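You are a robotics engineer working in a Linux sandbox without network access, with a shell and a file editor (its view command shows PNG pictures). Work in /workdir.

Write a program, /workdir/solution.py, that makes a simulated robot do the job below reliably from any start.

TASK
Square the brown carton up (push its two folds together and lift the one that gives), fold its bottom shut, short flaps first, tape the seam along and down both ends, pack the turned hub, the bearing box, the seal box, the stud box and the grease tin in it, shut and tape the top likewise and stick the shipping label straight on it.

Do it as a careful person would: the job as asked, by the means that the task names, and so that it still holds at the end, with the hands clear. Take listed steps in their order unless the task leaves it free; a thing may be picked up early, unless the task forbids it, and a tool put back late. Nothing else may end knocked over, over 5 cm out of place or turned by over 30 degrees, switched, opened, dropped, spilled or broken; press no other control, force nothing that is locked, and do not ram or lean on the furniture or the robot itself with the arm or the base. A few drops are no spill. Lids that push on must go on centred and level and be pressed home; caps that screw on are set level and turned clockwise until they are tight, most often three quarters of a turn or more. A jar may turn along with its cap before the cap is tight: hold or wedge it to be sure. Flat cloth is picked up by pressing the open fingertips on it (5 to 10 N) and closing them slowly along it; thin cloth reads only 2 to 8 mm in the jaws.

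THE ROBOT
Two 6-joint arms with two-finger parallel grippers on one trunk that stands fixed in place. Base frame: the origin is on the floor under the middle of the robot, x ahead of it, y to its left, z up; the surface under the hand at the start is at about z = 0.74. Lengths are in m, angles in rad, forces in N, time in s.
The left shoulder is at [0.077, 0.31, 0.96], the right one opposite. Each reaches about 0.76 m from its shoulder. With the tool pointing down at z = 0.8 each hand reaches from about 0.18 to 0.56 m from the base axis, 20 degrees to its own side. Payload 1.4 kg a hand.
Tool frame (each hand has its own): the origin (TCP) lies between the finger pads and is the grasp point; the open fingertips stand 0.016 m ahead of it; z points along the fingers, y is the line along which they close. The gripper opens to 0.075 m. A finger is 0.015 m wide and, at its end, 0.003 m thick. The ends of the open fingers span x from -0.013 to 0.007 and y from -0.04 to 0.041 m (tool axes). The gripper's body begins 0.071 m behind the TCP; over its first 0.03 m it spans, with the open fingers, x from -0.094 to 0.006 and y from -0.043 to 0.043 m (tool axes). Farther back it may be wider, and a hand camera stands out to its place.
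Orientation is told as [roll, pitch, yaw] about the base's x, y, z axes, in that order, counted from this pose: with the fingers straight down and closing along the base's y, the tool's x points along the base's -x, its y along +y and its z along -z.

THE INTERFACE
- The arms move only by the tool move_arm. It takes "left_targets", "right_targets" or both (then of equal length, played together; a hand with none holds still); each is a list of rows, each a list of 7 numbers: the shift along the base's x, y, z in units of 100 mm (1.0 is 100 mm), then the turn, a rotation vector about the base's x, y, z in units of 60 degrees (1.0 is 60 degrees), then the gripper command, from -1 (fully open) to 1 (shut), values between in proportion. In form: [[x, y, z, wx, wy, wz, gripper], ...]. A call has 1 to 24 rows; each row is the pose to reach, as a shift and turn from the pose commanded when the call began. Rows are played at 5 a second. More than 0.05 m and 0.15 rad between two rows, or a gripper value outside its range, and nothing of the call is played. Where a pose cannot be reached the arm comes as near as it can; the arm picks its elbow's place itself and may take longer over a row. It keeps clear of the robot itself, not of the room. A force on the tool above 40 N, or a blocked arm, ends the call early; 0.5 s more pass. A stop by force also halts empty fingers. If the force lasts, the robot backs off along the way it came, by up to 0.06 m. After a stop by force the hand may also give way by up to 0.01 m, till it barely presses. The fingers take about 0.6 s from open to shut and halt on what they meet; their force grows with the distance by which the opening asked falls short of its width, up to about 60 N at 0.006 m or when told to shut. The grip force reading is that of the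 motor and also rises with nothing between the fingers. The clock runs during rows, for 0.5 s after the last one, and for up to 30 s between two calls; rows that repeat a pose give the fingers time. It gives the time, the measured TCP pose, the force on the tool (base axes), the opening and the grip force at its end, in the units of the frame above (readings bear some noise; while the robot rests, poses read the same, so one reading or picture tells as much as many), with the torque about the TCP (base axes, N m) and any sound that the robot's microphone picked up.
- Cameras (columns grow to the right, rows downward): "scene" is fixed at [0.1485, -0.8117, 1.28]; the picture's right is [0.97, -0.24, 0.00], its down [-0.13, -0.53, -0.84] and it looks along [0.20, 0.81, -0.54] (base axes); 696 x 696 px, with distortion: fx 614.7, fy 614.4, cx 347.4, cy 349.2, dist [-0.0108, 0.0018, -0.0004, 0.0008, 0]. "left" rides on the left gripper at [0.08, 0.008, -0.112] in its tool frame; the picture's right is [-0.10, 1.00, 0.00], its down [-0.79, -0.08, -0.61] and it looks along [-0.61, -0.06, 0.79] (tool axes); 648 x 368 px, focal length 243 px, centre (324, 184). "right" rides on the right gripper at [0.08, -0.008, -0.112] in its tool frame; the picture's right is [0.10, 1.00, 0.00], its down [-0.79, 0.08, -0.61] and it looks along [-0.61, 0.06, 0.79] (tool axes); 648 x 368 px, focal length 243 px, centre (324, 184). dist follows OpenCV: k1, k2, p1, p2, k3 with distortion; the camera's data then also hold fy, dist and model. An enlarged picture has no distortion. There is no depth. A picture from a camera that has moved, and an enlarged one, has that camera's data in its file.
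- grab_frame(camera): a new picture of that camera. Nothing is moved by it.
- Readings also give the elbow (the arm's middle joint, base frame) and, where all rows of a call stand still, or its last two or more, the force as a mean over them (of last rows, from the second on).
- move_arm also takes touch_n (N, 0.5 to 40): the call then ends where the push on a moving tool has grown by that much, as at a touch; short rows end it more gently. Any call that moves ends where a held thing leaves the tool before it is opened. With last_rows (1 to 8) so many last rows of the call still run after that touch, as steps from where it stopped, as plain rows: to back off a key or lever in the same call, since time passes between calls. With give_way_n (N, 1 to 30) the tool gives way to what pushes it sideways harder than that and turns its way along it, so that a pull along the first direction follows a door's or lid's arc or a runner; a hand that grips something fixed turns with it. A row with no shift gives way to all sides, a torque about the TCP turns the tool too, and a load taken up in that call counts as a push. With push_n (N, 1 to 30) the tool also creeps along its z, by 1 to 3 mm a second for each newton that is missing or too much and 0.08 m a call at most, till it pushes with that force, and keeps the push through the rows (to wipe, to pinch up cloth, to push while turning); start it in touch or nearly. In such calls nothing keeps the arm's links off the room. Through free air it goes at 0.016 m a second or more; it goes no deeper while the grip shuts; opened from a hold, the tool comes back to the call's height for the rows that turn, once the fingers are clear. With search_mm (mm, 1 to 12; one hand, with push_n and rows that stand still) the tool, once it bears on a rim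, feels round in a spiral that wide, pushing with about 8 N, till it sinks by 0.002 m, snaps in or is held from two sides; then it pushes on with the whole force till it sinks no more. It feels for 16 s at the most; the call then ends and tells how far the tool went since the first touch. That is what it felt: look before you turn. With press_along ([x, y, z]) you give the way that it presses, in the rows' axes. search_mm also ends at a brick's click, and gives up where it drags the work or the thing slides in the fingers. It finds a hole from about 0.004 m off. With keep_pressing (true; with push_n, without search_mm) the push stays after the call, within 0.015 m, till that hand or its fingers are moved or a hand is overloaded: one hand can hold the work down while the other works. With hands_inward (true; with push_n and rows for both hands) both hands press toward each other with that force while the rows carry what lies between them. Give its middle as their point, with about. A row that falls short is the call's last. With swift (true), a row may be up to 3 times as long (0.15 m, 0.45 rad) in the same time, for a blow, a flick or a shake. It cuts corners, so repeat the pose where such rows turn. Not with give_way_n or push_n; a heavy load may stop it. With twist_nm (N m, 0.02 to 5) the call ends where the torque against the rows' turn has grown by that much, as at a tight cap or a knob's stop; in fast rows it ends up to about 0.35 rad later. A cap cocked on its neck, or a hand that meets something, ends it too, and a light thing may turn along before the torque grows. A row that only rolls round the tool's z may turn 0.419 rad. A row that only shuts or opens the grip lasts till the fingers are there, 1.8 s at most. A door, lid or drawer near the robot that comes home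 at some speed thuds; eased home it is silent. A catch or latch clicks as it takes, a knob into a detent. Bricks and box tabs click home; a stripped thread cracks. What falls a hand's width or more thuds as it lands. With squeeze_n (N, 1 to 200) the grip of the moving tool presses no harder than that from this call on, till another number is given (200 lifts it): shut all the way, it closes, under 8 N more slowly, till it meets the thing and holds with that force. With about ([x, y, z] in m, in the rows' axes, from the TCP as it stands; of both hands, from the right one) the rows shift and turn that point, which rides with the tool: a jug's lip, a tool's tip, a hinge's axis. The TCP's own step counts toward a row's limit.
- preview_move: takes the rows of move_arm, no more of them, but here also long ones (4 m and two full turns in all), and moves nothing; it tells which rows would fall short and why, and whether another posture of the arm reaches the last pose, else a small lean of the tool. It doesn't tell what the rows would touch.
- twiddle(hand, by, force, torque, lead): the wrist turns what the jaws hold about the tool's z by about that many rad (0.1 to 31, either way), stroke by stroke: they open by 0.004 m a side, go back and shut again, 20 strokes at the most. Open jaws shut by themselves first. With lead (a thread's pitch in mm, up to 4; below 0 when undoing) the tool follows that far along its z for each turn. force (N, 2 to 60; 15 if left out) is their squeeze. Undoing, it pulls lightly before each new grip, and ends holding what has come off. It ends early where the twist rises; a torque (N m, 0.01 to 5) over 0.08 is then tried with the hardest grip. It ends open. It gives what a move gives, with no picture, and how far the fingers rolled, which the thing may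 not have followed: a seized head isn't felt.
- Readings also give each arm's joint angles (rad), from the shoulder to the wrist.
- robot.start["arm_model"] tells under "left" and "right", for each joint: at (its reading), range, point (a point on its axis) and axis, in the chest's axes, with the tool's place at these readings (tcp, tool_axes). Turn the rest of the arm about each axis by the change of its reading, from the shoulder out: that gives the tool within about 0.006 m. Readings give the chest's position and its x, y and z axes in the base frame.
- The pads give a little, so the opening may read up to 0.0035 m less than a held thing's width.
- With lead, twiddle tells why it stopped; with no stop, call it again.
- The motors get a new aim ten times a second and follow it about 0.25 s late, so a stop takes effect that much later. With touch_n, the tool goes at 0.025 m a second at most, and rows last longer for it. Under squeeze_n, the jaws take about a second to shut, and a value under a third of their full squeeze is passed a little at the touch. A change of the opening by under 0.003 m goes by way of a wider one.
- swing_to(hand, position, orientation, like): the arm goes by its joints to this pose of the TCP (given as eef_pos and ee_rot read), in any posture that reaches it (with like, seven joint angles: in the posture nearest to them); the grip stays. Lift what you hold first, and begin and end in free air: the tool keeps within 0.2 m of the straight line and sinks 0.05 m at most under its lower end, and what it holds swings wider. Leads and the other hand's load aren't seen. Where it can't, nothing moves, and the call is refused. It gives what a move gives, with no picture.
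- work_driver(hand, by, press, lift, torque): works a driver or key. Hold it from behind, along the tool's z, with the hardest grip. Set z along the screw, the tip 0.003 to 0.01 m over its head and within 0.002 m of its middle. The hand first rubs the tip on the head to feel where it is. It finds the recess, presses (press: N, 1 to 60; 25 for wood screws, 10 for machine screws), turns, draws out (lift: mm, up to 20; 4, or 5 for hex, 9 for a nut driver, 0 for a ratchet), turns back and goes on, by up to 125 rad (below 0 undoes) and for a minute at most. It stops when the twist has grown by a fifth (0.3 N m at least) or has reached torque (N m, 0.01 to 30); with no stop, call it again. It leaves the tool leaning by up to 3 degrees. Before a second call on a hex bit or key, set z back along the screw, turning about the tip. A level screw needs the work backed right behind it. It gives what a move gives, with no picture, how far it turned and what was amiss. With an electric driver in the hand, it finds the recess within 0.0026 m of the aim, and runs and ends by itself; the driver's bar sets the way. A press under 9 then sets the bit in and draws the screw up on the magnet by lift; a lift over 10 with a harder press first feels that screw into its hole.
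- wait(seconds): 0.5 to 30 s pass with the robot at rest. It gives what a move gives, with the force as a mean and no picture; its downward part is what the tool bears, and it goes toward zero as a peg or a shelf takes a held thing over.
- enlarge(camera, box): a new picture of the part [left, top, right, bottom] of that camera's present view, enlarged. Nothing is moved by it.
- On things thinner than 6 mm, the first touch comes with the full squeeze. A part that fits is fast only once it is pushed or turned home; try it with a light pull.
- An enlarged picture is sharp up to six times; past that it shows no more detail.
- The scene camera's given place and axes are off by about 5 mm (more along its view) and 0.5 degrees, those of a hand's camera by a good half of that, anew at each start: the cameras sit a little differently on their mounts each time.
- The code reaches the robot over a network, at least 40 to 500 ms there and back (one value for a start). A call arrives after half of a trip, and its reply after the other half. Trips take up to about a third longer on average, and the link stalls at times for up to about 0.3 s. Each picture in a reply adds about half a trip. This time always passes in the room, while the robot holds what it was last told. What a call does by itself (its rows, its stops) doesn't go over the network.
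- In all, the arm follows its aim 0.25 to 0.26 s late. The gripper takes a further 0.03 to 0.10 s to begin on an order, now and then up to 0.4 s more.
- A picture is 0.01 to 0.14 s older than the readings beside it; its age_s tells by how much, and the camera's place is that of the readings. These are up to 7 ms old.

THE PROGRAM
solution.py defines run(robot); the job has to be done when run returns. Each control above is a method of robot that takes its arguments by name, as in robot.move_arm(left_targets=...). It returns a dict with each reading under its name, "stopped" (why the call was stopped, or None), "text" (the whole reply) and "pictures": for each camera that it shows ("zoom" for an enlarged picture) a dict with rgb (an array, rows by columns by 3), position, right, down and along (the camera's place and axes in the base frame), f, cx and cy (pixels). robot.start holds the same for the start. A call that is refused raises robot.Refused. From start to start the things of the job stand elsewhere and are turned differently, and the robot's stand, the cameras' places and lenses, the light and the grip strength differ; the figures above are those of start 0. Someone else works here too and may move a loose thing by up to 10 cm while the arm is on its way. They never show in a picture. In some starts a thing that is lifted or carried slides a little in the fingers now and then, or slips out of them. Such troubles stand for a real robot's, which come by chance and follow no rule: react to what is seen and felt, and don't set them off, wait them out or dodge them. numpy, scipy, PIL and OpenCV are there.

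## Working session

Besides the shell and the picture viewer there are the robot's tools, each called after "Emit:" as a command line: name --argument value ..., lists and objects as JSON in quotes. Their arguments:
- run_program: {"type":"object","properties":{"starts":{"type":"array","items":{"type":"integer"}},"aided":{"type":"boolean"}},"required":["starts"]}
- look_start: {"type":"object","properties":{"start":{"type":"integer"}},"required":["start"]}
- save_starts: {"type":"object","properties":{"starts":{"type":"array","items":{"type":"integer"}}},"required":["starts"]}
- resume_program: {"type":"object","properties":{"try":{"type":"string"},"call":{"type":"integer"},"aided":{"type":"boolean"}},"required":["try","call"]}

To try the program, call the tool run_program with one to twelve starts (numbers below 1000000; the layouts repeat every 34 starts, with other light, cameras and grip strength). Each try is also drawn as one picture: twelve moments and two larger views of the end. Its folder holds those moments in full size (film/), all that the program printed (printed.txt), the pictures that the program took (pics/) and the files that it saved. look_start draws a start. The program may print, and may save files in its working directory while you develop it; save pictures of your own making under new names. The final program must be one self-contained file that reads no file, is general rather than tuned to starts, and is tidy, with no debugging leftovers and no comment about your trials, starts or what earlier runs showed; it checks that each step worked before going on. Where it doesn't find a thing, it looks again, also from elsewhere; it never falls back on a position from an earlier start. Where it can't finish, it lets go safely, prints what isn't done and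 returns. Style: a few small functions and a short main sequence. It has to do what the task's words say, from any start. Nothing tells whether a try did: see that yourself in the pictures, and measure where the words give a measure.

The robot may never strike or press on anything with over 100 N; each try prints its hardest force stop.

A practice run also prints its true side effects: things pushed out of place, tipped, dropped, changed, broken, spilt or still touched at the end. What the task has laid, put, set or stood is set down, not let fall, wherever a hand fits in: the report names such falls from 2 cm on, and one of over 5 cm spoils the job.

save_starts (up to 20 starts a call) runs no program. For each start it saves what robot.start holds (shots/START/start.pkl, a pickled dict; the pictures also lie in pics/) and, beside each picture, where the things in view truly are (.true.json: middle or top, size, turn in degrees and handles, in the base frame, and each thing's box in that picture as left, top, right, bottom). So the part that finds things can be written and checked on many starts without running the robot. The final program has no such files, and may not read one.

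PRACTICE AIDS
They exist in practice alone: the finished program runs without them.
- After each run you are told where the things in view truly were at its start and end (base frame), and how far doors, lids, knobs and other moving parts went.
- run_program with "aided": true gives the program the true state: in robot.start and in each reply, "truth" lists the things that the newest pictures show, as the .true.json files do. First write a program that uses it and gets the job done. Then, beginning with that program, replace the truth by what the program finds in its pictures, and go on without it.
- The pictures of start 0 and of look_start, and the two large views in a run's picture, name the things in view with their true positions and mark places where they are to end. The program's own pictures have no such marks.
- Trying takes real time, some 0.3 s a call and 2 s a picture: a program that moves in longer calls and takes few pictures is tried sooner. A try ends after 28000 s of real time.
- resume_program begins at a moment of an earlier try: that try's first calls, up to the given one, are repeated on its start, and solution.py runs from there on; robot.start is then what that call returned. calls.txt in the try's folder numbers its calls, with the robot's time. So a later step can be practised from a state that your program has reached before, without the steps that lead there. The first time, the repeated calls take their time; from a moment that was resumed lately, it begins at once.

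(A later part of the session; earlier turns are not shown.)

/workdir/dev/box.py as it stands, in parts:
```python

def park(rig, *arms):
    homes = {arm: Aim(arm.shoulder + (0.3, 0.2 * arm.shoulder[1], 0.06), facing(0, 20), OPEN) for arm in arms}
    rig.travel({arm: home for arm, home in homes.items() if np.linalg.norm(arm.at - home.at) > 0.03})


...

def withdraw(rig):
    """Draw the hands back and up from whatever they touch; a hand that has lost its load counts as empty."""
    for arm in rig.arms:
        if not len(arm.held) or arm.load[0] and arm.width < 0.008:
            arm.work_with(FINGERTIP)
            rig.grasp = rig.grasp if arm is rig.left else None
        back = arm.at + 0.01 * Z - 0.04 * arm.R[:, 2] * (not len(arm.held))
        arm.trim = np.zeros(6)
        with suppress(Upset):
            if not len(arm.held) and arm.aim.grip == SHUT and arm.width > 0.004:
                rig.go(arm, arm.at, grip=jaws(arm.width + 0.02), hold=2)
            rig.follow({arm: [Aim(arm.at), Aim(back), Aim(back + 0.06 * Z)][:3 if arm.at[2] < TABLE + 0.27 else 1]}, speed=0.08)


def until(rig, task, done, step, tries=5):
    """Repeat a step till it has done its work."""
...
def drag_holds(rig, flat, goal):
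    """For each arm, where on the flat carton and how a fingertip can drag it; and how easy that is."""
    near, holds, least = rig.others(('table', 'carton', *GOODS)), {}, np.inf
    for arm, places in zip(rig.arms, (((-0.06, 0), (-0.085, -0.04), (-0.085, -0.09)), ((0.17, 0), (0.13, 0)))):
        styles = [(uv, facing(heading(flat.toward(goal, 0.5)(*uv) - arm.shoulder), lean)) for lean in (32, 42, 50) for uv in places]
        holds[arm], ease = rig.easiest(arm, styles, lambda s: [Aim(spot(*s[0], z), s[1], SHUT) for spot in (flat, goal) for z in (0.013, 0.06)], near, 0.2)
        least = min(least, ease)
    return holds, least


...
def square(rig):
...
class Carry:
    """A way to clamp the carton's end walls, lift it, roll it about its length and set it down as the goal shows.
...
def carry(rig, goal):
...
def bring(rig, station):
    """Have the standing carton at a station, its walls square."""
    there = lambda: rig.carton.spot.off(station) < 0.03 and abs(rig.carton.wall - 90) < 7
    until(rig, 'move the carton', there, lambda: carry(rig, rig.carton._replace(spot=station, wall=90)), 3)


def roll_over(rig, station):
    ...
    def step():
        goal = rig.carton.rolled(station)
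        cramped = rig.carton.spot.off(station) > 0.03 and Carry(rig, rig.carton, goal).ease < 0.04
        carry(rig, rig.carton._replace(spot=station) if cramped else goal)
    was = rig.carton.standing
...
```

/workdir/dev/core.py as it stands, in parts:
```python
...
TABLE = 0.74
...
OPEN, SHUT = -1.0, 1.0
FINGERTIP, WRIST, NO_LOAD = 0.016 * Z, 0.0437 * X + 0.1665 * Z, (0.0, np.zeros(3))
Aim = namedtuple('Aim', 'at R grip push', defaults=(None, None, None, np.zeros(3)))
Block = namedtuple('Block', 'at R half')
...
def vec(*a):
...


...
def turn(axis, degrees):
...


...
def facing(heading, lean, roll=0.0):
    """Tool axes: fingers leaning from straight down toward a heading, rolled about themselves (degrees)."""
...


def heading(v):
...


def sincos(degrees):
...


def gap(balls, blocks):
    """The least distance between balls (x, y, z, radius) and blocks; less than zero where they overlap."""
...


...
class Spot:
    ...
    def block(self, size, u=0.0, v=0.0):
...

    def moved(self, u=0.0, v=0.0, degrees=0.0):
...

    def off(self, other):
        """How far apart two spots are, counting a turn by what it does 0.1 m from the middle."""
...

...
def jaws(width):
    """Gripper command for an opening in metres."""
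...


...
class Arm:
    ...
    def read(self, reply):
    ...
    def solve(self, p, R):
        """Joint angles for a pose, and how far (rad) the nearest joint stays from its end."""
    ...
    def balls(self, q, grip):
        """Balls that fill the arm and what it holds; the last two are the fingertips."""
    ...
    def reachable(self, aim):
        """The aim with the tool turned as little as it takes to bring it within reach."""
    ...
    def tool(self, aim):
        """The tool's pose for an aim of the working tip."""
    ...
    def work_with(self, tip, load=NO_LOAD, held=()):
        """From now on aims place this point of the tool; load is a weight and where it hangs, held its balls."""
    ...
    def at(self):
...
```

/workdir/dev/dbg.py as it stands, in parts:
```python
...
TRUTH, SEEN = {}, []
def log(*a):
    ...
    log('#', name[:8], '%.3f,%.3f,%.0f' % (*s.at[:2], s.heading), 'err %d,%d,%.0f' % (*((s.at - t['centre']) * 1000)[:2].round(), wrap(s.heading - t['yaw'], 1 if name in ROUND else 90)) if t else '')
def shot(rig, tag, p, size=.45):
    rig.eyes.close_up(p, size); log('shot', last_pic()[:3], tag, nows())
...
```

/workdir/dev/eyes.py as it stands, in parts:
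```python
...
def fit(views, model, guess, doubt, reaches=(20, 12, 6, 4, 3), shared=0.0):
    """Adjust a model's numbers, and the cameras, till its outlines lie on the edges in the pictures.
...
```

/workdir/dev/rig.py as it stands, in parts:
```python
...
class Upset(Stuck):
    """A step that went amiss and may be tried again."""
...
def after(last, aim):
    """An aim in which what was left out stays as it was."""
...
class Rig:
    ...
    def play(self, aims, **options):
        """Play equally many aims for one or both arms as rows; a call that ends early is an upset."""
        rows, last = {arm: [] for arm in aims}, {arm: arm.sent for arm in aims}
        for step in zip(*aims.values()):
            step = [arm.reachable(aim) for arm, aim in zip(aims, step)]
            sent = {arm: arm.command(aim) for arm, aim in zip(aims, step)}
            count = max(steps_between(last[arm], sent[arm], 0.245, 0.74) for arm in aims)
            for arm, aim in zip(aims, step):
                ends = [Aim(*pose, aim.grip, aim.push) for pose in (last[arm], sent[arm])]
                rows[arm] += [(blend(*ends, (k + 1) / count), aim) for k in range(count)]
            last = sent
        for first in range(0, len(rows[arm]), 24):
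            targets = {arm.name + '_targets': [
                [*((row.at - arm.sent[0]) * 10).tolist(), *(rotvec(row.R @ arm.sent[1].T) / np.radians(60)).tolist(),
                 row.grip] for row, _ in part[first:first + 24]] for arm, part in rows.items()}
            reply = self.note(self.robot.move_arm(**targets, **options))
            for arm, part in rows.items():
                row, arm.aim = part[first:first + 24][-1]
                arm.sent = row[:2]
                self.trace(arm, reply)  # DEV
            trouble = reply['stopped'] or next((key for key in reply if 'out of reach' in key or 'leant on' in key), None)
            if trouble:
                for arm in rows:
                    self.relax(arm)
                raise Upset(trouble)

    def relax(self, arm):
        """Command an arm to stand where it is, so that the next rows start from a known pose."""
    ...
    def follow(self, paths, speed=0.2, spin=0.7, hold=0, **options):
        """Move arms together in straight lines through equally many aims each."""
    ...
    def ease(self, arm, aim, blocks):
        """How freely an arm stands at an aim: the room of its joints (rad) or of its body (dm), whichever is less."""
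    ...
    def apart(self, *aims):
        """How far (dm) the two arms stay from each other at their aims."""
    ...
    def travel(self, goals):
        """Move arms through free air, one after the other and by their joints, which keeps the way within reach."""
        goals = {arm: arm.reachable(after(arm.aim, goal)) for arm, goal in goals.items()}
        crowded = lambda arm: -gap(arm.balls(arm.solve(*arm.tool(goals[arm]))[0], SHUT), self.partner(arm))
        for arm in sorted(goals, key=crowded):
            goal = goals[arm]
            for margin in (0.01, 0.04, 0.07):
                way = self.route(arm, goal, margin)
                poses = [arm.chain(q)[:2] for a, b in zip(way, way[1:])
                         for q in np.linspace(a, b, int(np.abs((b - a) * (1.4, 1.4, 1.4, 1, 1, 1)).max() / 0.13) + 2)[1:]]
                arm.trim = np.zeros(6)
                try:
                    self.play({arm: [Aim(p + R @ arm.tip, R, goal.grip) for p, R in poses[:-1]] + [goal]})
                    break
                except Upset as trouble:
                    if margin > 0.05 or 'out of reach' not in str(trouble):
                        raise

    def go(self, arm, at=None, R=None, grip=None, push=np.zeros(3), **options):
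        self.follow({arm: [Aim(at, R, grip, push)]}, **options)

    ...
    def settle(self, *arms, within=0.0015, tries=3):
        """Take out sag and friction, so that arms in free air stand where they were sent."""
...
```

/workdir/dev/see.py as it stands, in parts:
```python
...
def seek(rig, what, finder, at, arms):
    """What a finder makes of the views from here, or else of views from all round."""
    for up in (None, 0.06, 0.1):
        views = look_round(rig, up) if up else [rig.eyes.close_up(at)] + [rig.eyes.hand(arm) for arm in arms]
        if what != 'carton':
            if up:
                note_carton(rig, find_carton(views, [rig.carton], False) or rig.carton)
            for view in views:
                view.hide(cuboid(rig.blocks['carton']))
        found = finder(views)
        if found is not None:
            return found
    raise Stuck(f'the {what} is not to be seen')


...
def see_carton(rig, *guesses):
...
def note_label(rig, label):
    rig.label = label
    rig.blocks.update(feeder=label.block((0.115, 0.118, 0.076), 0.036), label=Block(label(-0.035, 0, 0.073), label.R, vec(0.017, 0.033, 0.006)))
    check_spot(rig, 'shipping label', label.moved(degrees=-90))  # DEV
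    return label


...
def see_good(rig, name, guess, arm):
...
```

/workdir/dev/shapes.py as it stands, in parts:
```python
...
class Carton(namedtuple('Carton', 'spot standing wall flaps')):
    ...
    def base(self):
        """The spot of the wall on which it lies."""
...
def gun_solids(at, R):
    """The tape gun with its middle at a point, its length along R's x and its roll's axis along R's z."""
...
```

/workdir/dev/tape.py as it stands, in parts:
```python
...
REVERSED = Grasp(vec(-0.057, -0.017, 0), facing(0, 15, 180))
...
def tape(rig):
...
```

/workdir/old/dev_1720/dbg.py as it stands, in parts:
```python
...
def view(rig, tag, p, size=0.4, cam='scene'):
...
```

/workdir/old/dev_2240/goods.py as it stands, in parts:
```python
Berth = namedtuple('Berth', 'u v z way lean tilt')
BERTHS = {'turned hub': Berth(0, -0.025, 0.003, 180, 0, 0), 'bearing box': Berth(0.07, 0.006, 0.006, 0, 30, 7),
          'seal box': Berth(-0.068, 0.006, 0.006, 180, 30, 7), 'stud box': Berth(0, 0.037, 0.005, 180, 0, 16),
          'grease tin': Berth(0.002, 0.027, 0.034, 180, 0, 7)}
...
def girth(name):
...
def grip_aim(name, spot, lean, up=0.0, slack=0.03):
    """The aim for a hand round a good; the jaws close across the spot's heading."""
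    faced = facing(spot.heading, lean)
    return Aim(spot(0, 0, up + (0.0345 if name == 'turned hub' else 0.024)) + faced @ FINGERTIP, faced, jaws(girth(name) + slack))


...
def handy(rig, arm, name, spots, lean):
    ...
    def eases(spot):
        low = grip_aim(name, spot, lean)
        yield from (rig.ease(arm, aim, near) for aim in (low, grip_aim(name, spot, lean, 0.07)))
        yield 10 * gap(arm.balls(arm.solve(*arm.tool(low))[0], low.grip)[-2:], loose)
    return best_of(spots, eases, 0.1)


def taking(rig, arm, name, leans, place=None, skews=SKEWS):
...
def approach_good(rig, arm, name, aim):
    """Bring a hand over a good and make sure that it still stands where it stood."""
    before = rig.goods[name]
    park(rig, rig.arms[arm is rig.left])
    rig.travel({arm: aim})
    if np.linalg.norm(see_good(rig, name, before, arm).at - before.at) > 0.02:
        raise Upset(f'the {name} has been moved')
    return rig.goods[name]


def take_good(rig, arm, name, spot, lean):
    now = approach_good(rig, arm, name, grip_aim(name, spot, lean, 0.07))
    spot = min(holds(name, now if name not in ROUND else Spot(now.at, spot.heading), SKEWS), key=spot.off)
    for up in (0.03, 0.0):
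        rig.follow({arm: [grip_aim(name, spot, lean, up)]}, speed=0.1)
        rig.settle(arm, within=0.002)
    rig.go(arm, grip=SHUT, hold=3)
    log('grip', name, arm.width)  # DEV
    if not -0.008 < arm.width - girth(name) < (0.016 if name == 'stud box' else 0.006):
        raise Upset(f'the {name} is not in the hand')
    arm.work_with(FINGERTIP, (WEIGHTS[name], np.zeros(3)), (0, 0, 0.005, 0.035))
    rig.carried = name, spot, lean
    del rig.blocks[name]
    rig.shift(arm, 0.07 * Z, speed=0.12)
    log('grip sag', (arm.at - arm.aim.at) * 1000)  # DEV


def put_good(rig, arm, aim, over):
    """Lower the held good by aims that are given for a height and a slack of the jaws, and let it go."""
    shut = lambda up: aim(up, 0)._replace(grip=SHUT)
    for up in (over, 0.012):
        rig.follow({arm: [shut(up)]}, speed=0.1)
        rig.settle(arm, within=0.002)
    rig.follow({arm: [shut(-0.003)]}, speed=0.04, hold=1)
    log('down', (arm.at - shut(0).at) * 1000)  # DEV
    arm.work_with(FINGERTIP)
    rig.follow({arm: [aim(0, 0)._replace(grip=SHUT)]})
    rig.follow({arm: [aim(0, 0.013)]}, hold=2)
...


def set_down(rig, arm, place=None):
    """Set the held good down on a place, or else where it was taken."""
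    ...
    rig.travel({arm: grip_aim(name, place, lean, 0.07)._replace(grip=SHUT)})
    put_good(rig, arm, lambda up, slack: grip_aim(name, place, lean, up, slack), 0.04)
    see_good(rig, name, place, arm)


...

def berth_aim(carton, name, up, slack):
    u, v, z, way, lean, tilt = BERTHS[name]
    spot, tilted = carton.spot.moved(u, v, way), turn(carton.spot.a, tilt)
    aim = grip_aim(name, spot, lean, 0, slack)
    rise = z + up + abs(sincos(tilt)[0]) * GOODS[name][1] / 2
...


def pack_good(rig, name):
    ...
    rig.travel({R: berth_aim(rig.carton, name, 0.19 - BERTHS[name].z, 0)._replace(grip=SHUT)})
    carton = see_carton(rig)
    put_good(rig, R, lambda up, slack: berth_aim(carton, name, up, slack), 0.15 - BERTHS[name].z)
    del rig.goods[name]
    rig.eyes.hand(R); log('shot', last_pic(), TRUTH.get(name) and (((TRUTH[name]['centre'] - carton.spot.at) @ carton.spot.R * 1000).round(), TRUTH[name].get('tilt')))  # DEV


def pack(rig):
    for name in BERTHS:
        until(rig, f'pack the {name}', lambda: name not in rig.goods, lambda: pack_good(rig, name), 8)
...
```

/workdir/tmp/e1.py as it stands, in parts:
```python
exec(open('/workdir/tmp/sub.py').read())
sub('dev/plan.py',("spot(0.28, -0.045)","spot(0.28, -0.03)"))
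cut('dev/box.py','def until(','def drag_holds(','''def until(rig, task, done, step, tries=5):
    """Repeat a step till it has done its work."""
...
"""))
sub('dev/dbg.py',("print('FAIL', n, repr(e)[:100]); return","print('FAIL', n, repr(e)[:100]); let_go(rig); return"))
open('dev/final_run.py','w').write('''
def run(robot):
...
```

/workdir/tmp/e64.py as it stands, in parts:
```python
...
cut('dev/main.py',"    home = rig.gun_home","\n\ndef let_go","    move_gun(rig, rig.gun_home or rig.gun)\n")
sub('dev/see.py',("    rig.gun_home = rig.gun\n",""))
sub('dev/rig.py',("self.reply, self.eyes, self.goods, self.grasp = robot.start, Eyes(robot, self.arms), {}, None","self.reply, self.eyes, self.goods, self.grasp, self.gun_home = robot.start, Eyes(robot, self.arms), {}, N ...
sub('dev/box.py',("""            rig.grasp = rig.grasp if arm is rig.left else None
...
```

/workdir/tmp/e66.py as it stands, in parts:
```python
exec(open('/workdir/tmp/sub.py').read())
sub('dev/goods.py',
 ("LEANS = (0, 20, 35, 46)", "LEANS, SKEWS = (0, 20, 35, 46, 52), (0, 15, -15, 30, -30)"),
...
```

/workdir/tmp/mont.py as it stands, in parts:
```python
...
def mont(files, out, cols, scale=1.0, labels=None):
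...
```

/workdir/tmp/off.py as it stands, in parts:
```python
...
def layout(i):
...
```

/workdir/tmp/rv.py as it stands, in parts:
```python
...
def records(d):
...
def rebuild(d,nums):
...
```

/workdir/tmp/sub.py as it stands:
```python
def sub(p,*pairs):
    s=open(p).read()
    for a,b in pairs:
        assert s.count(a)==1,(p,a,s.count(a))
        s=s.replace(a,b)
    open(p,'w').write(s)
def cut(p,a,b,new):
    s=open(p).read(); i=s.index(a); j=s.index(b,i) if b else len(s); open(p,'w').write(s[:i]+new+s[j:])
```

```bash
cd /workdir && cat tmp/p2.py tmp/g4.py; python3 - <<'E'
import pickle,glob
exec(open('/workdir/tmp/off.py').read())
for i in range(34):
    r=layout(i); print(i,'edge %.2f far %.2f left %.2f'%(r.low[0],r.high[0],r.high[1]),'label %.2f,%.2f,%.0f'%(*r.label.at[:2],r.label.heading),'flat %.2f,%.2f,%.0f'%(*r.carton.base.at[:2],r.carton.base.heading))
E
```

```text
exec(open('tmp/off.py').read())
import multiprocessing as mp
def one(i):
    global log
    out=[]; log=lambda *a: out.append(' '.join(map(str,a)))
    rig=layout(i); t=time.time()
    rig.rest=gun_rest(rig); note_gun(rig,rig.rest); out.clear()
    zones=plan_stations(rig)
    pickle.dump(([(s.at,s.heading) for s in (rig.rest,rig.opening,rig.folding,rig.taping)],[tuple(z) for z in zones]),open('tmp/plan_%d.pkl'%i,'wb'))
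    for k in GOODS: rig.blocks.pop(k,None)
    note_carton(rig,both_ends_up(rig.taping)[1].bent(range(4),90)); s,e=labelling_station(rig)
    return '%d %.2f %s lab %.2f,%.2f,%.0f e%.2f %.0fs'%(i,rig.low[0],' '.join(out)[5:],*s.at[:2],s.heading,e,time.time()-t) if s.off(rig.taping)>.001 or e<.06 else '%d %.2f %s %.0fs'%(i,rig.low[0],' '.join(out)[5:],time.time()-t)
if __name__=='__main__':
    ids=list(map(int,sys.argv[1:])) or range(34)
    with mp.Pool(2) as p:
        for r in p.imap(one,ids): print(r.replace('0.','.'),flush=True)
exec(open('tmp/off.py').read())
import multiprocessing as mp
def one(i):
    global log, take_good, set_down, slide_good, put_good, see_carton, until
    out=[]; log=lambda *a: None
    rig=layout(i); t=time.time()
    st,zones=pickle.load(open('tmp/plan_%d.pkl'%i,'rb')); rest,rig.opening,rig.folding,rig.taping=[Spot(*s) for s in st]; zones=[Block(*z) for z in zones]
    note_gun(rig,rest)
    def take_good(rig,arm,name,spot,lean):
        rig.cur=name; out.append('%s%s%d%s'%(name[:2],arm.name[0].upper(),lean,'' if name in ROUND else 's%d'%wrap(spot.heading-rig.goods[name].heading,90)))
    def set_down(rig,arm,place=None): note_good(rig,rig.cur,place); out[-1]+='>%d,%d'%tuple(place.at[:2]*100)
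    def slide_good(rig,name):
        (arm,faced,goal),ease=slide_way(rig,name); out.append('%sSLIDE%s l%d e%.2f>%d,%d'%(name[:2],arm.name[0],np.degrees(np.arccos(-faced[2,2])),ease,*goal.at[:2]*100))
        if ease<0: raise Stuck(name)
        note_good(rig,name,goal)
    try:
        stow(rig,zones); out.append('| %.0fs |'%(time.time()-t)); t=time.time()
        note_carton(rig,both_ends_up(rig.folding)[1].bent((1,3),-30))
        for name in BERTHS:
            for k in range(5):
                if hand_over(rig,rig.right,name,[BERTHS[name].lean]): break
            else: out.append('FAIL')
            del rig.goods[name], rig.blocks[name]
    except Stuck as e: out.append('STUCK %s'%e)
    return '%d %.2f %s %.0fs'%(i,rig.low[0],' '.join(out),time.time()-t)
if __name__=='__main__':
    with mp.Pool(2) as p:
        for r in p.imap(one,list(map(int,sys.argv[1:])) or range(34)): print(r,flush=True)
0 edge 0.22 far 0.56 left 0.45 label 0.53,0.10,14 flat 0.31,-0.15,-84
1 edge 0.22 far 0.66 left 0.40 label 0.55,0.05,12 flat 0.42,-0.20,-124
2 edge 0.37 far 0.82 left 0.41 label 0.63,0.01,-1 flat 0.49,-0.22,-77
3 edge 0.32 far 0.68 left 0.35 label 0.66,0.01,11 flat 0.51,-0.26,-104
4 edge 0.27 far 0.71 left 0.30 label 0.54,-0.05,0 flat 0.47,-0.27,-86
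5 edge 0.32 far 0.73 left 0.35 label 0.58,0.07,13 flat 0.43,-0.24,-76
6 edge 0.32 far 0.62 left 0.34 label 0.61,-0.03,22 flat 0.43,-0.27,-62
7 edge 0.27 far 0.71 left 0.45 label 0.57,0.11,0 flat 0.45,-0.12,-90
8 edge 0.32 far 0.81 left 0.40 label 0.61,0.01,22 flat 0.52,-0.20,-115
9 edge 0.22 far 0.59 left 0.36 label 0.56,0.02,-6 flat 0.41,-0.18,-86
10 edge 0.32 far 0.71 left 0.30 label 0.64,-0.04,-9 flat 0.52,-0.29,-108
11 edge 0.22 far 0.71 left 0.45 label 0.52,0.17,23 flat 0.47,-0.06,-95
12 edge 0.27 far 0.71 left 0.35 label 0.60,-0.01,9 flat 0.42,-0.28,-79
13 edge 0.22 far 0.66 left 0.47 label 0.56,0.12,6 flat 0.38,-0.08,-87
14 edge 0.22 far 0.67 left 0.45 label 0.54,0.14,-3 flat 0.40,-0.15,-90
15 edge 0.32 far 0.78 left 0.40 label 0.62,0.08,-17 flat 0.44,-0.19,-60
16 edge 0.22 far 0.68 left 0.40 label 0.52,0.15,-12 flat 0.33,-0.21,-96
17 edge 0.36 far 0.83 left 0.45 label 0.66,0.06,-12 flat 0.49,-0.16,-92
18 edge 0.32 far 0.76 left 0.30 label 0.62,-0.04,0 flat 0.45,-0.28,-91
19 edge 0.22 far 0.65 left 0.40 label 0.52,0.06,0 flat 0.40,-0.17,-90
20 edge 0.32 far 0.81 left 0.35 label 0.60,-0.01,-7 flat 0.50,-0.27,-80
21 edge 0.22 far 0.64 left 0.41 label 0.47,0.01,2 flat 0.41,-0.20,-76
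22 edge 0.32 far 0.77 left 0.30 label 0.61,-0.09,2 flat 0.48,-0.30,-101
23 edge 0.27 far 0.75 left 0.46 label 0.58,0.06,-1 flat 0.46,-0.11,-90
24 edge 0.32 far 0.81 left 0.35 label 0.59,-0.04,3 flat 0.45,-0.25,-83
25 edge 0.27 far 0.76 left 0.45 label 0.60,0.10,-5 flat 0.46,-0.15,-90
26 edge 0.27 far 0.69 left 0.35 label 0.51,0.17,8 flat 0.39,-0.09,-86
27 edge 0.27 far 0.69 left 0.35 label 0.61,0.02,19 flat 0.48,-0.26,-78
28 edge 0.32 far 0.76 left 0.41 label 0.62,0.06,0 flat 0.50,-0.17,-90
29 edge 0.32 far 0.74 left 0.35 label 0.56,0.11,-14 flat 0.48,-0.13,-80
30 edge 0.32 far 0.74 left 0.35 label 0.57,0.16,0 flat 0.45,-0.07,-90
31 edge 0.27 far 0.69 left 0.35 label 0.61,0.15,-5 flat 0.42,-0.13,-75
32 edge 0.27 far 0.69 left 0.35 label 0.57,0.02,20 flat 0.50,-0.20,-101
33 edge 0.27 far 0.69 left 0.35 label 0.58,0.20,27 flat 0.53,-0.08,-90
```

```bash
cd /workdir && for s in 185 190 193; do echo "-- $s"; sed -n '/===== pack/,$p' runs/064_start$s/trace.txt | grep -E "^(find|move|# |##)" | sed -n '4,16p' | cut -c1-70; done; python3 - <<'E'
exec(open('/workdir/tmp/rv.py').read())
import subprocess
fs=[]
for s,a in ((185,657),(190,568),(190,594),(190,634),(193,520)):
    d='runs/064_start%d'%s; n=[r[0] for r in records(d) if a<=int(r[0].split('_')[0])<a+70]
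    k=next(i for i,x in enumerate(n) if x.endswith('zoom') and not n[i+2].endswith('right') or x.endswith('zoom') and n[i+1].endswith('right'))
    fs.append('%s/pics/%s.png'%(d,n[k+1]))
subprocess.run(['python3','tmp/mont.py','tmp/a.png','3','0.75']+fs)
E
```

```text
-- 185
move right turned hub 35 0.1
find [ 0.443  0.183 -7.595] score 0.80 q 0.22
find [ 0.383  0.109 -6.996] score 0.52 q 0.04
find [ 0.45   0.178 -7.552] score 0.55 q 0.25
find [ 0.428  0.166 -6.528] score 0.68 q 0.19
## 683 0.453,-0.169,-93 w92 [ -3 -47  -1 -42] err 0,-1,1 ltf=-40 lw=88
find [ 0.432  0.171 -7.7  ] score 0.96 q 0.77
# turned h 0.432,0.171,-8 err 2,4,0
## 717 0.450,-0.092,-91 w92 [ -4 -47   0   3] err 0,-2,0 lbf=90 ltf=-4
## 722 0.449,-0.090,-92 w93 [ -4 -47  -3   3] err -3,-3,-1 bbf=90 fbf=
## 733 0.449,-0.165,-96 w94 [ -3 -36  -5 -10] err -4,-3,-1 bbf=90 fbf=
## 738 0.449,-0.167,-96 w91 [ -4 -36  -5 -10] err -2,-3,-1 bbf=90 fbf=
## 749 0.455,-0.112,-94 w93 [ -5 -46  -4   8] err -2,-2,1 bbf=90 fbf=9
-- 190
move left turned hub 35 0.1
find [ 0.639  0.128 -7.314] score 0.78 q 0.38
find [ 0.639  0.153 -6.936] score 0.50 q 0.06
find [ 0.633  0.106 -7.001] score 0.55 q 0.03
find [ 0.617  0.126 -6.848] score 0.47 q 0.11
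## 593 0.450,-0.175,-78 w92 [ -3 -46  -2 -47] err 10,-3,-1 ltf=-46 lw=
find [ 0.638  0.125 -5.757] score 0.90 q 0.86
# turned h 0.638,0.125,-6 err 7,-5,0
find [ 0.364  0.062 -7.956] score 0.60 q 0.14
find [ 0.349  0.011 -7.365] score 0.49 q 0.12
find [ 0.391  0.066 -6.879] score 0.47 q 0.04
find [ 0.375  0.144 -6.948] score 0.44 q 0.32
## 633 0.453,-0.179,-77 w92 [ -3 -46  -1 -48] err 11,-3,-0 ltf=-46 lw=
-- 193
move right turned hub 52 0.1
find [ 0.536  0.22  -7.014] score 0.76 q 0.27
find [ 0.537  0.221 -6.999] score 0.62 q 0.25
find [ 0.547  0.209 -7.014] score 0.48 q 0.09
find [ 0.505  0.183 -6.629] score 0.47 q 0.21
## 561 0.418,-0.174,-74 w93 [ -1 -49  -1 -49] err 3,-1,0 ltf=-47 lw=88
find [ 0.509  0.192 -7.307] score 0.96 q 0.84
# turned h 0.509,0.192,-7 err 4,4,-0
## 595 0.482,-0.043,-74 w92 [ -2 -48  -2 -49] err 2,0,-0 lbf=90 ltf=-4
## 600 0.481,-0.057,-76 w93 [  0 -52  -7 -42] err -1,-1,-1 bbf=90 fbf=
## 611 0.405,-0.170,-76 w92 [  1 -55  -5 -19] err 1,-2,-1 bbf=90 fbf=9
move left turned hub 52 -0.48
move right turned hub 52 0.1
```

View /workdir/tmp/a.png

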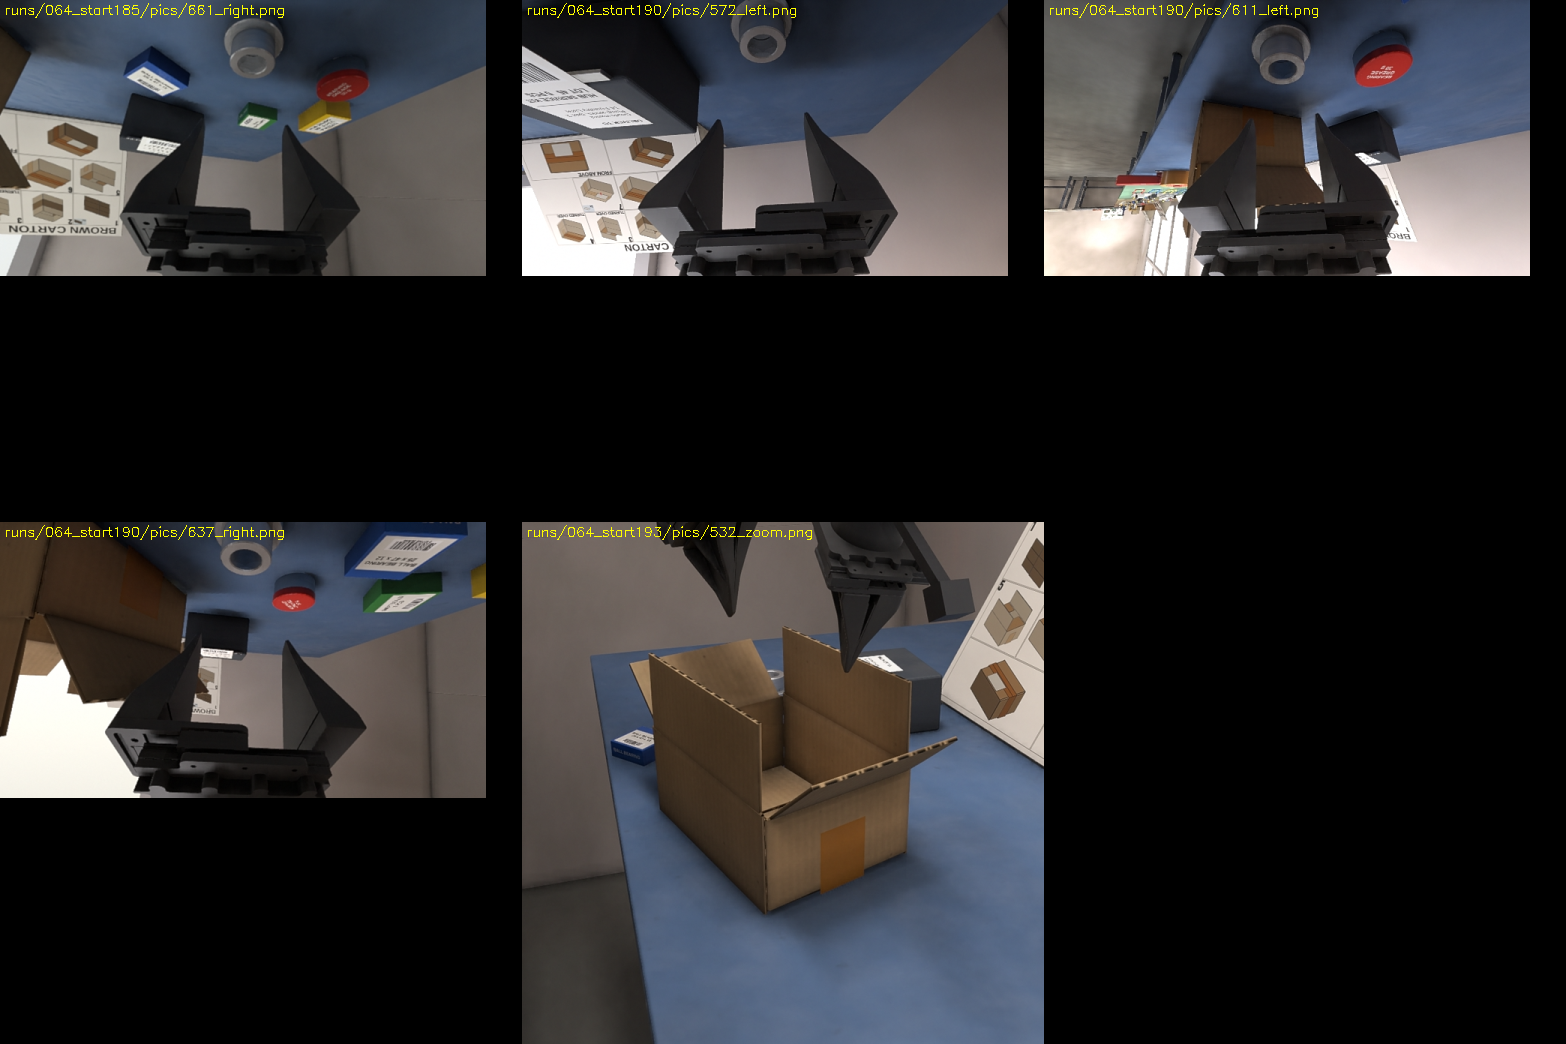

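```bash
cd /workdir
cat > tmp/ed1.py <<'E'
exec(open('/workdir/tmp/sub.py').read())
sub('dev/rig.py',
("""                for arm in rows:
                    self.relax(arm)""","""                for arm in self.arms if reply['stopped'] else rows:
                    self.relax(arm)"""),
("""        goals = {arm: arm.reachable(after(arm.aim, goal)) for arm, goal in goals.items()}
""","""        goals = {arm: arm.reachable(after(arm.aim, goal)) for arm, goal in goals.items()}
        goals = {arm: goal for arm, goal in goals.items() if not all(map(np.allclose, goal, arm.aim))}
"""),
("""    def go(self, arm,""","""    def arrive(self, goals, what, has_moved):
        \"\"\"Bring hands near a thing and look whether it still stands where it stood, which may take them away again.\"\"\"
        self.travel(goals)
        if has_moved():
            raise Upset(f'the {what} has been moved')
        self.travel(goals)

    def go(self, arm,"""))
sub('dev/see.py',
("""    for up in (None, 0.06, 0.1):
""","""    for up in (None, 0.06, 0.1):
        if up and any(arm.aim.push.any() for arm in rig.arms):
            raise Upset(f'the {what} is hidden')
"""),
("""    rig.blocks.update(feeder=label.block((0.115, 0.118, 0.076), 0.036), label=Block(label(-0.035, 0, 0.073), label.R, vec(0.017, 0.033, 0.006)))""",
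"""    rig.blocks.update(feeder=label.block((0.123, 0.126, 0.079), 0.036), label=label.block((0.034, 0.066, 0.079), -0.035))"""))
cut('dev/box.py','def park(rig','def withdraw(rig','''def parked(arm):
    return Aim(arm.shoulder + (0.3, 0.2 * arm.shoulder[1], 0.06), facing(0, 20), OPEN)


def park(rig, *arms):
    rig.travel({arm: parked(arm) for arm in arms})


def arrive(rig, goals):
    before = rig.carton.spot
    rig.arrive(goals, 'carton', lambda: see_carton(rig).spot.off(before) > 0.025)
    return rig.carton


''')
sub('dev/box.py',
("for lean in (32, 42, 50) for uv in places]","for lean in (32, 42, 50, 22, 10) for uv in places]"),
("""    \"\"\"Have the standing carton at a station, its walls square.\"\"\"
    there = lambda: rig.carton.spot.off(station) < 0.03 and abs(rig.carton.wall - 90) < 7
    until(rig, 'move the carton', there, lambda: carry(rig, rig.carton._replace(spot=station, wall=90)), 3)""",
"""    \"\"\"Have the standing carton at a station, its walls square; they may spring back a little.\"\"\"
    def step():
        carry(rig, rig.carton._replace(spot=station, wall=90))
        slack.append(12)
    slack = [7]
    until(rig, 'move the carton', lambda: rig.carton.spot.off(station) < 0.03 and abs(rig.carton.wall - 90) < slack[-1], step, 4)"""),
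("""        cramped = rig.carton.spot.off(station) > 0.03 and Carry(rig, rig.carton, goal).ease < 0.04
        carry(rig, rig.carton._replace(spot=station) if cramped else goal)""",
"""        there, ease = rig.carton._replace(spot=station), Carry(rig, rig.carton, goal).ease
        cramped = rig.carton.spot.off(station) > 0.03 and ease < 0.1 and Carry(rig, rig.carton, there).ease > ease
        carry(rig, there if cramped else goal)"""))
sub('dev/goods.py',
("""'bearing box': Berth(0.07, 0.006, 0.006, 0, 30, 7),
          'seal box': Berth(-0.068, 0.006, 0.006, 180, 30, 7)""","""'bearing box': Berth(0.06, 0.006, 0.006, 0, 30, 7),
          'seal box': Berth(-0.06, 0.006, 0.006, 180, 30, 7)"""),
("""    \"\"\"The aim for a hand round a good; the jaws close across the spot's heading.\"\"\"
    faced = facing(spot.heading, lean)
    return Aim(spot(0, 0, up + (0.0345 if name == 'turned hub' else 0.024)) + faced @ FINGERTIP, faced, jaws(girth(name) + slack))
""","""    \"\"\"The aim for a hand round a good; the jaws close across the spot's heading. What goes to the carton's ends juts out ahead.\"\"\"
    faced, back = facing(spot.heading, lean), 0.0005 * min(lean, BERTHS[name].lean)
    return Aim(spot(-back, 0, up + (0.0345 if name == 'turned hub' else 0.024)) + faced @ FINGERTIP, faced, jaws(girth(name) + slack))


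def hover_aim(name, spot, lean):
    \"\"\"The aim for a hand whose camera has the good in view.\"\"\"
    return grip_aim(name, spot.moved(-0.06 * sincos(lean)[0]), lean, 0.07)
"""),
("""        yield 10 * gap(arm.balls(arm.solve(*arm.tool(low))[0], low.grip)[-2:], loose)
""","""        yield 10 * gap(arm.balls(arm.solve(*arm.tool(low))[0], low.grip)[-2:], loose)
        yield rig.ease(arm, hover_aim(name, spot, lean), near)
        yield rig.apart(*(low if each is arm else parked(each) for each in rig.arms)) - 0.65
"""),
("""    before = rig.goods[name]
    park(rig, rig.arms[arm is rig.left])
    rig.travel({arm: aim})
    if np.linalg.norm(see_good(rig, name, before, arm).at - before.at) > 0.02:
        raise Upset(f'the {name} has been moved')
    return""","""    before, other = rig.goods[name], rig.arms[arm is rig.left]
    rig.arrive({other: parked(other), arm: aim}, name, lambda: np.linalg.norm(see_good(rig, name, before, arm).at - before.at) > 0.02)
    return"""),
("now = approach_good(rig, arm, name, grip_aim(name, spot, lean, 0.07))","now = approach_good(rig, arm, name, hover_aim(name, spot, lean))"),
("""    put_good(rig, arm, lambda up, slack: grip_aim(name, place, lean, up, slack), 0.04)
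""","""    aim = lambda up, slack: grip_aim(name, place, lean, up, slack)
    lower_good(rig, arm, aim, 0.04)
    release_good(rig, arm, aim, hover_aim(name, place, lean))
"""),
("""def berth_aim(carton, name, up, slack):
    u, v, z, way, lean, tilt = BERTHS[name]
    spot, tilted = carton.spot.moved(u, v, way), turn(carton.spot.a, tilt)
""","""def berth_aim(carton, name, up, slack, aside=0.0):
    \"\"\"The aim for a good over its berth; those at the ends are pushed up to the wall as they come down.\"\"\"
    u, v, z, way, lean, tilt = BERTHS[name]
    spot = carton.spot.moved(u + aside, v, way).moved(np.interp(up, (0.004, 0.012), (0.02 * (lean > 0), 0)))
    tilted = turn(carton.spot.a, tilt)
"""),
("""    carton = see_carton(rig)
    put_good(rig, R, lambda up, slack: berth_aim(carton, name, up, slack), 0.15 - BERTHS[name].z)
""","""    carton = see_carton(rig)
    park(rig, rig.left)
    for over, aside in ((0.15 - BERTHS[name].z, 0), (0.025, 0.009), (0.025, -0.009), (0.025, 0)):
        aim = lambda up, slack: berth_aim(carton, name, up, slack, aside)
        if lower_good(rig, R, aim, over):
            break
    release_good(rig, R, aim, aim(0.18 - BERTHS[name].z, 0.013))
"""),
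("TRUTH.get(name) and (((TRUTH[name]['centre'] - carton.spot.at) @ carton.spot.R * 1000).round(), TRUTH[name].get('tilt')))","in_box(carton))"),
)
cut('dev/goods.py','def put_good(','def set_down(','''def lower_good(rig, arm, aim, over):
    """Lower the held good by aims that are given for a height and a slack of the jaws; tells whether it got right down."""
    shut = lambda up: aim(up, 0)._replace(grip=SHUT)
    for up in (over, 0.012):
        rig.follow({arm: [shut(up)]}, speed=0.1)
        rig.settle(arm, within=0.002, tries=3 if up > 0.03 else 1)
    rig.follow({arm: [shut(0.004), shut(-0.003)]}, speed=0.04, hold=1)
    log('down', (arm.at - shut(0).at) * 1000)  # DEV
    return arm.at[2] < shut(0).at[2] + 0.007


def release_good(rig, arm, aim, away):
    arm.work_with(FINGERTIP)
    rig.follow({arm: [aim(0, 0)._replace(grip=SHUT)]})
    rig.follow({arm: [aim(0, 0.013)]}, hold=2)
    rig.follow({arm: [aim(0.035, 0.013), away]}, speed=0.1)


''')
sub('dev/dbg.py',("def shot(rig","""def in_box(c):
    w = [np.array(TRUTH[k]['centre']) for k in ('left wall', 'right wall') if k in TRUTH]; t = TRUTH.get('brown carton')
    mid = np.mean(w, axis=0) if len(w) == 2 else t['centre'] - .0785 * c.spot.n if t else c.spot.at
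    return str(len(w)) + ' ' + ' '.join('%s %d,%d,%d t%d' % (k[:3], *((TRUTH[k]['centre'] - mid) @ c.spot.R * 1000)[:2].round(), 1000 * (TRUTH[k]['centre'][2] - TABLE), TRUTH[k]['tilt']) for k in BERTHS if k in TRUTH and np.linalg.norm(TRUTH[k]['centre'] - mid) < .12)
def shot(rig"""))
E
python3 tmp/ed1.py && cat > tmp/f7.py <<'E'
exec(open('/workdir/tmp/rv.py').read())
exec(open('/workdir/dev/tape.py').read())
import re,glob
def slid(x): return lambda s: (x[:3]+(s[0],0,s[1]), Rot.from_rotvec(x[3:]+s[2]*Y).as_matrix())
for d in sorted(glob.glob('runs/'+sys.argv[1])):
    recs=records(d); done=0; x0=None
    for i,r in enumerate(recs[:-2]):
        if r[0].endswith('zoom') and recs[i+1][2]=='left' and recs[i+2][2]=='right' and len(r[5][1])==0 and 0.018<r[3]['right_width']<.026 and 'red tape gun' in recs[i+2][-1]:
            nums=[int(x[0].split('_')[0]) for x in recs[i:i+3]]
            if len(set(nums))<3 or max(nums)>=999: continue
            rig,views,c,T=rebuild(d,nums); R=rig.right; view=views[2]; view.doubt[:]=1e-4
            axes=R.R@REVERSED.R.T
            pose = lambda x: (R.p + axes @ (x[:3] - Rot.from_rotvec(x[3:]).apply(REVERSED.at)), axes @ Rot.from_rotvec(x[3:]).as_matrix())
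            g=recs[i+2][-1]['red tape gun']; v=(np.array(g['centre'])-g['handles'][0])@axes
            if x0 is None:
                f=fit([view], lambda x: gun_solids(*pose(x)), np.zeros(6), vec(0.006, 0.004, 0.008, 0.03, 0.04, 0.03), (24, 16, 10, 6, 4, 3)); x0=f.numbers
                print(d[-3:],'ref q%.2f'%f.quality,(x0[:3]*1000).round(),np.degrees(x0[3:]).round(1),end=' :: ')
            f=fit([view], lambda s: gun_solids(*pose(x0+(s[0],0,0,0,s[1],0))), np.zeros(2), vec(0.006, 0.15), (40,24, 16, 10, 6, 4, 3))
            print('T%.1f q%.2f u%.0f p%.1f'%(-np.degrees(np.arctan2(v[2],v[0])),f.quality,f.numbers[0]*1000,np.degrees(f.numbers[1])),end=' | '); done+=1
            if done>=7: break
    if done: print()
E
OMP_NUM_THREADS=1 python3 tmp/f7.py '064_*' 2>&1 | cut -c1-260
```

```text
171 ref q0.62 [1. 1. 6.] [-0.2 -0.4  0.2] :: T0.4 q0.61 u0 p-0.2 | T0.5 q0.57 u1 p-0.5 | T0.8 q0.54 u1 p-1.1 | T0.4 q0.62 u-0 p-0.5 | T0.3 q0.64 u-0 p-1.0 | T0.8 q0.54 u2 p-1.1 | T-0.4 q0.64 u-0 p1.3 | 
175 ref q0.63 [ 3. -0.  9.] [-0.  -2.   1.8] :: T0.3 q0.63 u0 p-0.5 | T5.6 q0.46 u-0 p4.3 | T4.4 q0.68 u1 p5.0 | T0.3 q0.67 u-0 p0.8 | T5.4 q0.58 u-1 p7.2 | T9.3 q0.42 u4 p4.0 | T-0.1 q0.61 u-2 p1.8 | 
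181 ref q0.69 [0. 0. 6.] [-0.1 -0.1 -0. ] :: T0.4 q0.69 u0 p-0.0 | T0.4 q0.60 u-1 p-0.3 | T-0.1 q0.62 u2 p-0.6 | T0.0 q0.69 u-0 p0.4 | T-0.1 q0.60 u-0 p0.5 | T0.7 q0.67 u0 p0.6 | 
183 ref q0.71 [1. 3. 7.] [-0.2  1.5 -0.3] :: T0.2 q0.59 u-0 p0.2 | T0.7 q0.61 u0 p0.4 | 
185 ref q0.49 [ 8.  0. -4.] [-0.1  0.1  0.3] :: T17.4 q0.50 u0 p0.0 | T17.1 q0.45 u-2 p-10.4 | T17.3 q0.47 u-3 p3.4 | T0.4 q0.14 u-3 p-10.7 | T0.2 q0.65 u2 p-8.0 | T0.7 q0.70 u3 p-7.4 | T0.1 q0.55 u-2 p-7.2 | 
188 ref q0.65 [ 1. -0.  7.] [ 0.3 -2.2  2.1] :: T0.0 q0.65 u0 p-0.4 | 
189 ref q0.59 [ 3. -1.  5.] [ 0.2 -2.3  1.9] :: T0.5 q0.57 u0 p-0.7 | T0.6 q0.61 u-0 p-0.5 | T1.1 q0.55 u1 p-0.4 | T0.1 q0.58 u0 p-0.8 | T0.4 q0.62 u0 p-0.8 | T0.7 q0.57 u0 p-0.5 | T0.7 q0.51 u-1 p-1.7 | 
190 ref q0.63 [1. 1. 6.] [ 0.  -0.4  0.4] :: T0.3 q0.63 u0 p-0.2 | T-0.1 q0.54 u-1 p2.1 | T0.2 q0.57 u1 p-1.3 | 
193 ref q0.69 [ 2. -1.  6.] [-0.1 -0.7  0.9] :: T0.6 q0.70 u0 p-0.6 | T0.7 q0.50 u-1 p-0.2 | T1.1 q0.58 u0 p2.0 | 
```

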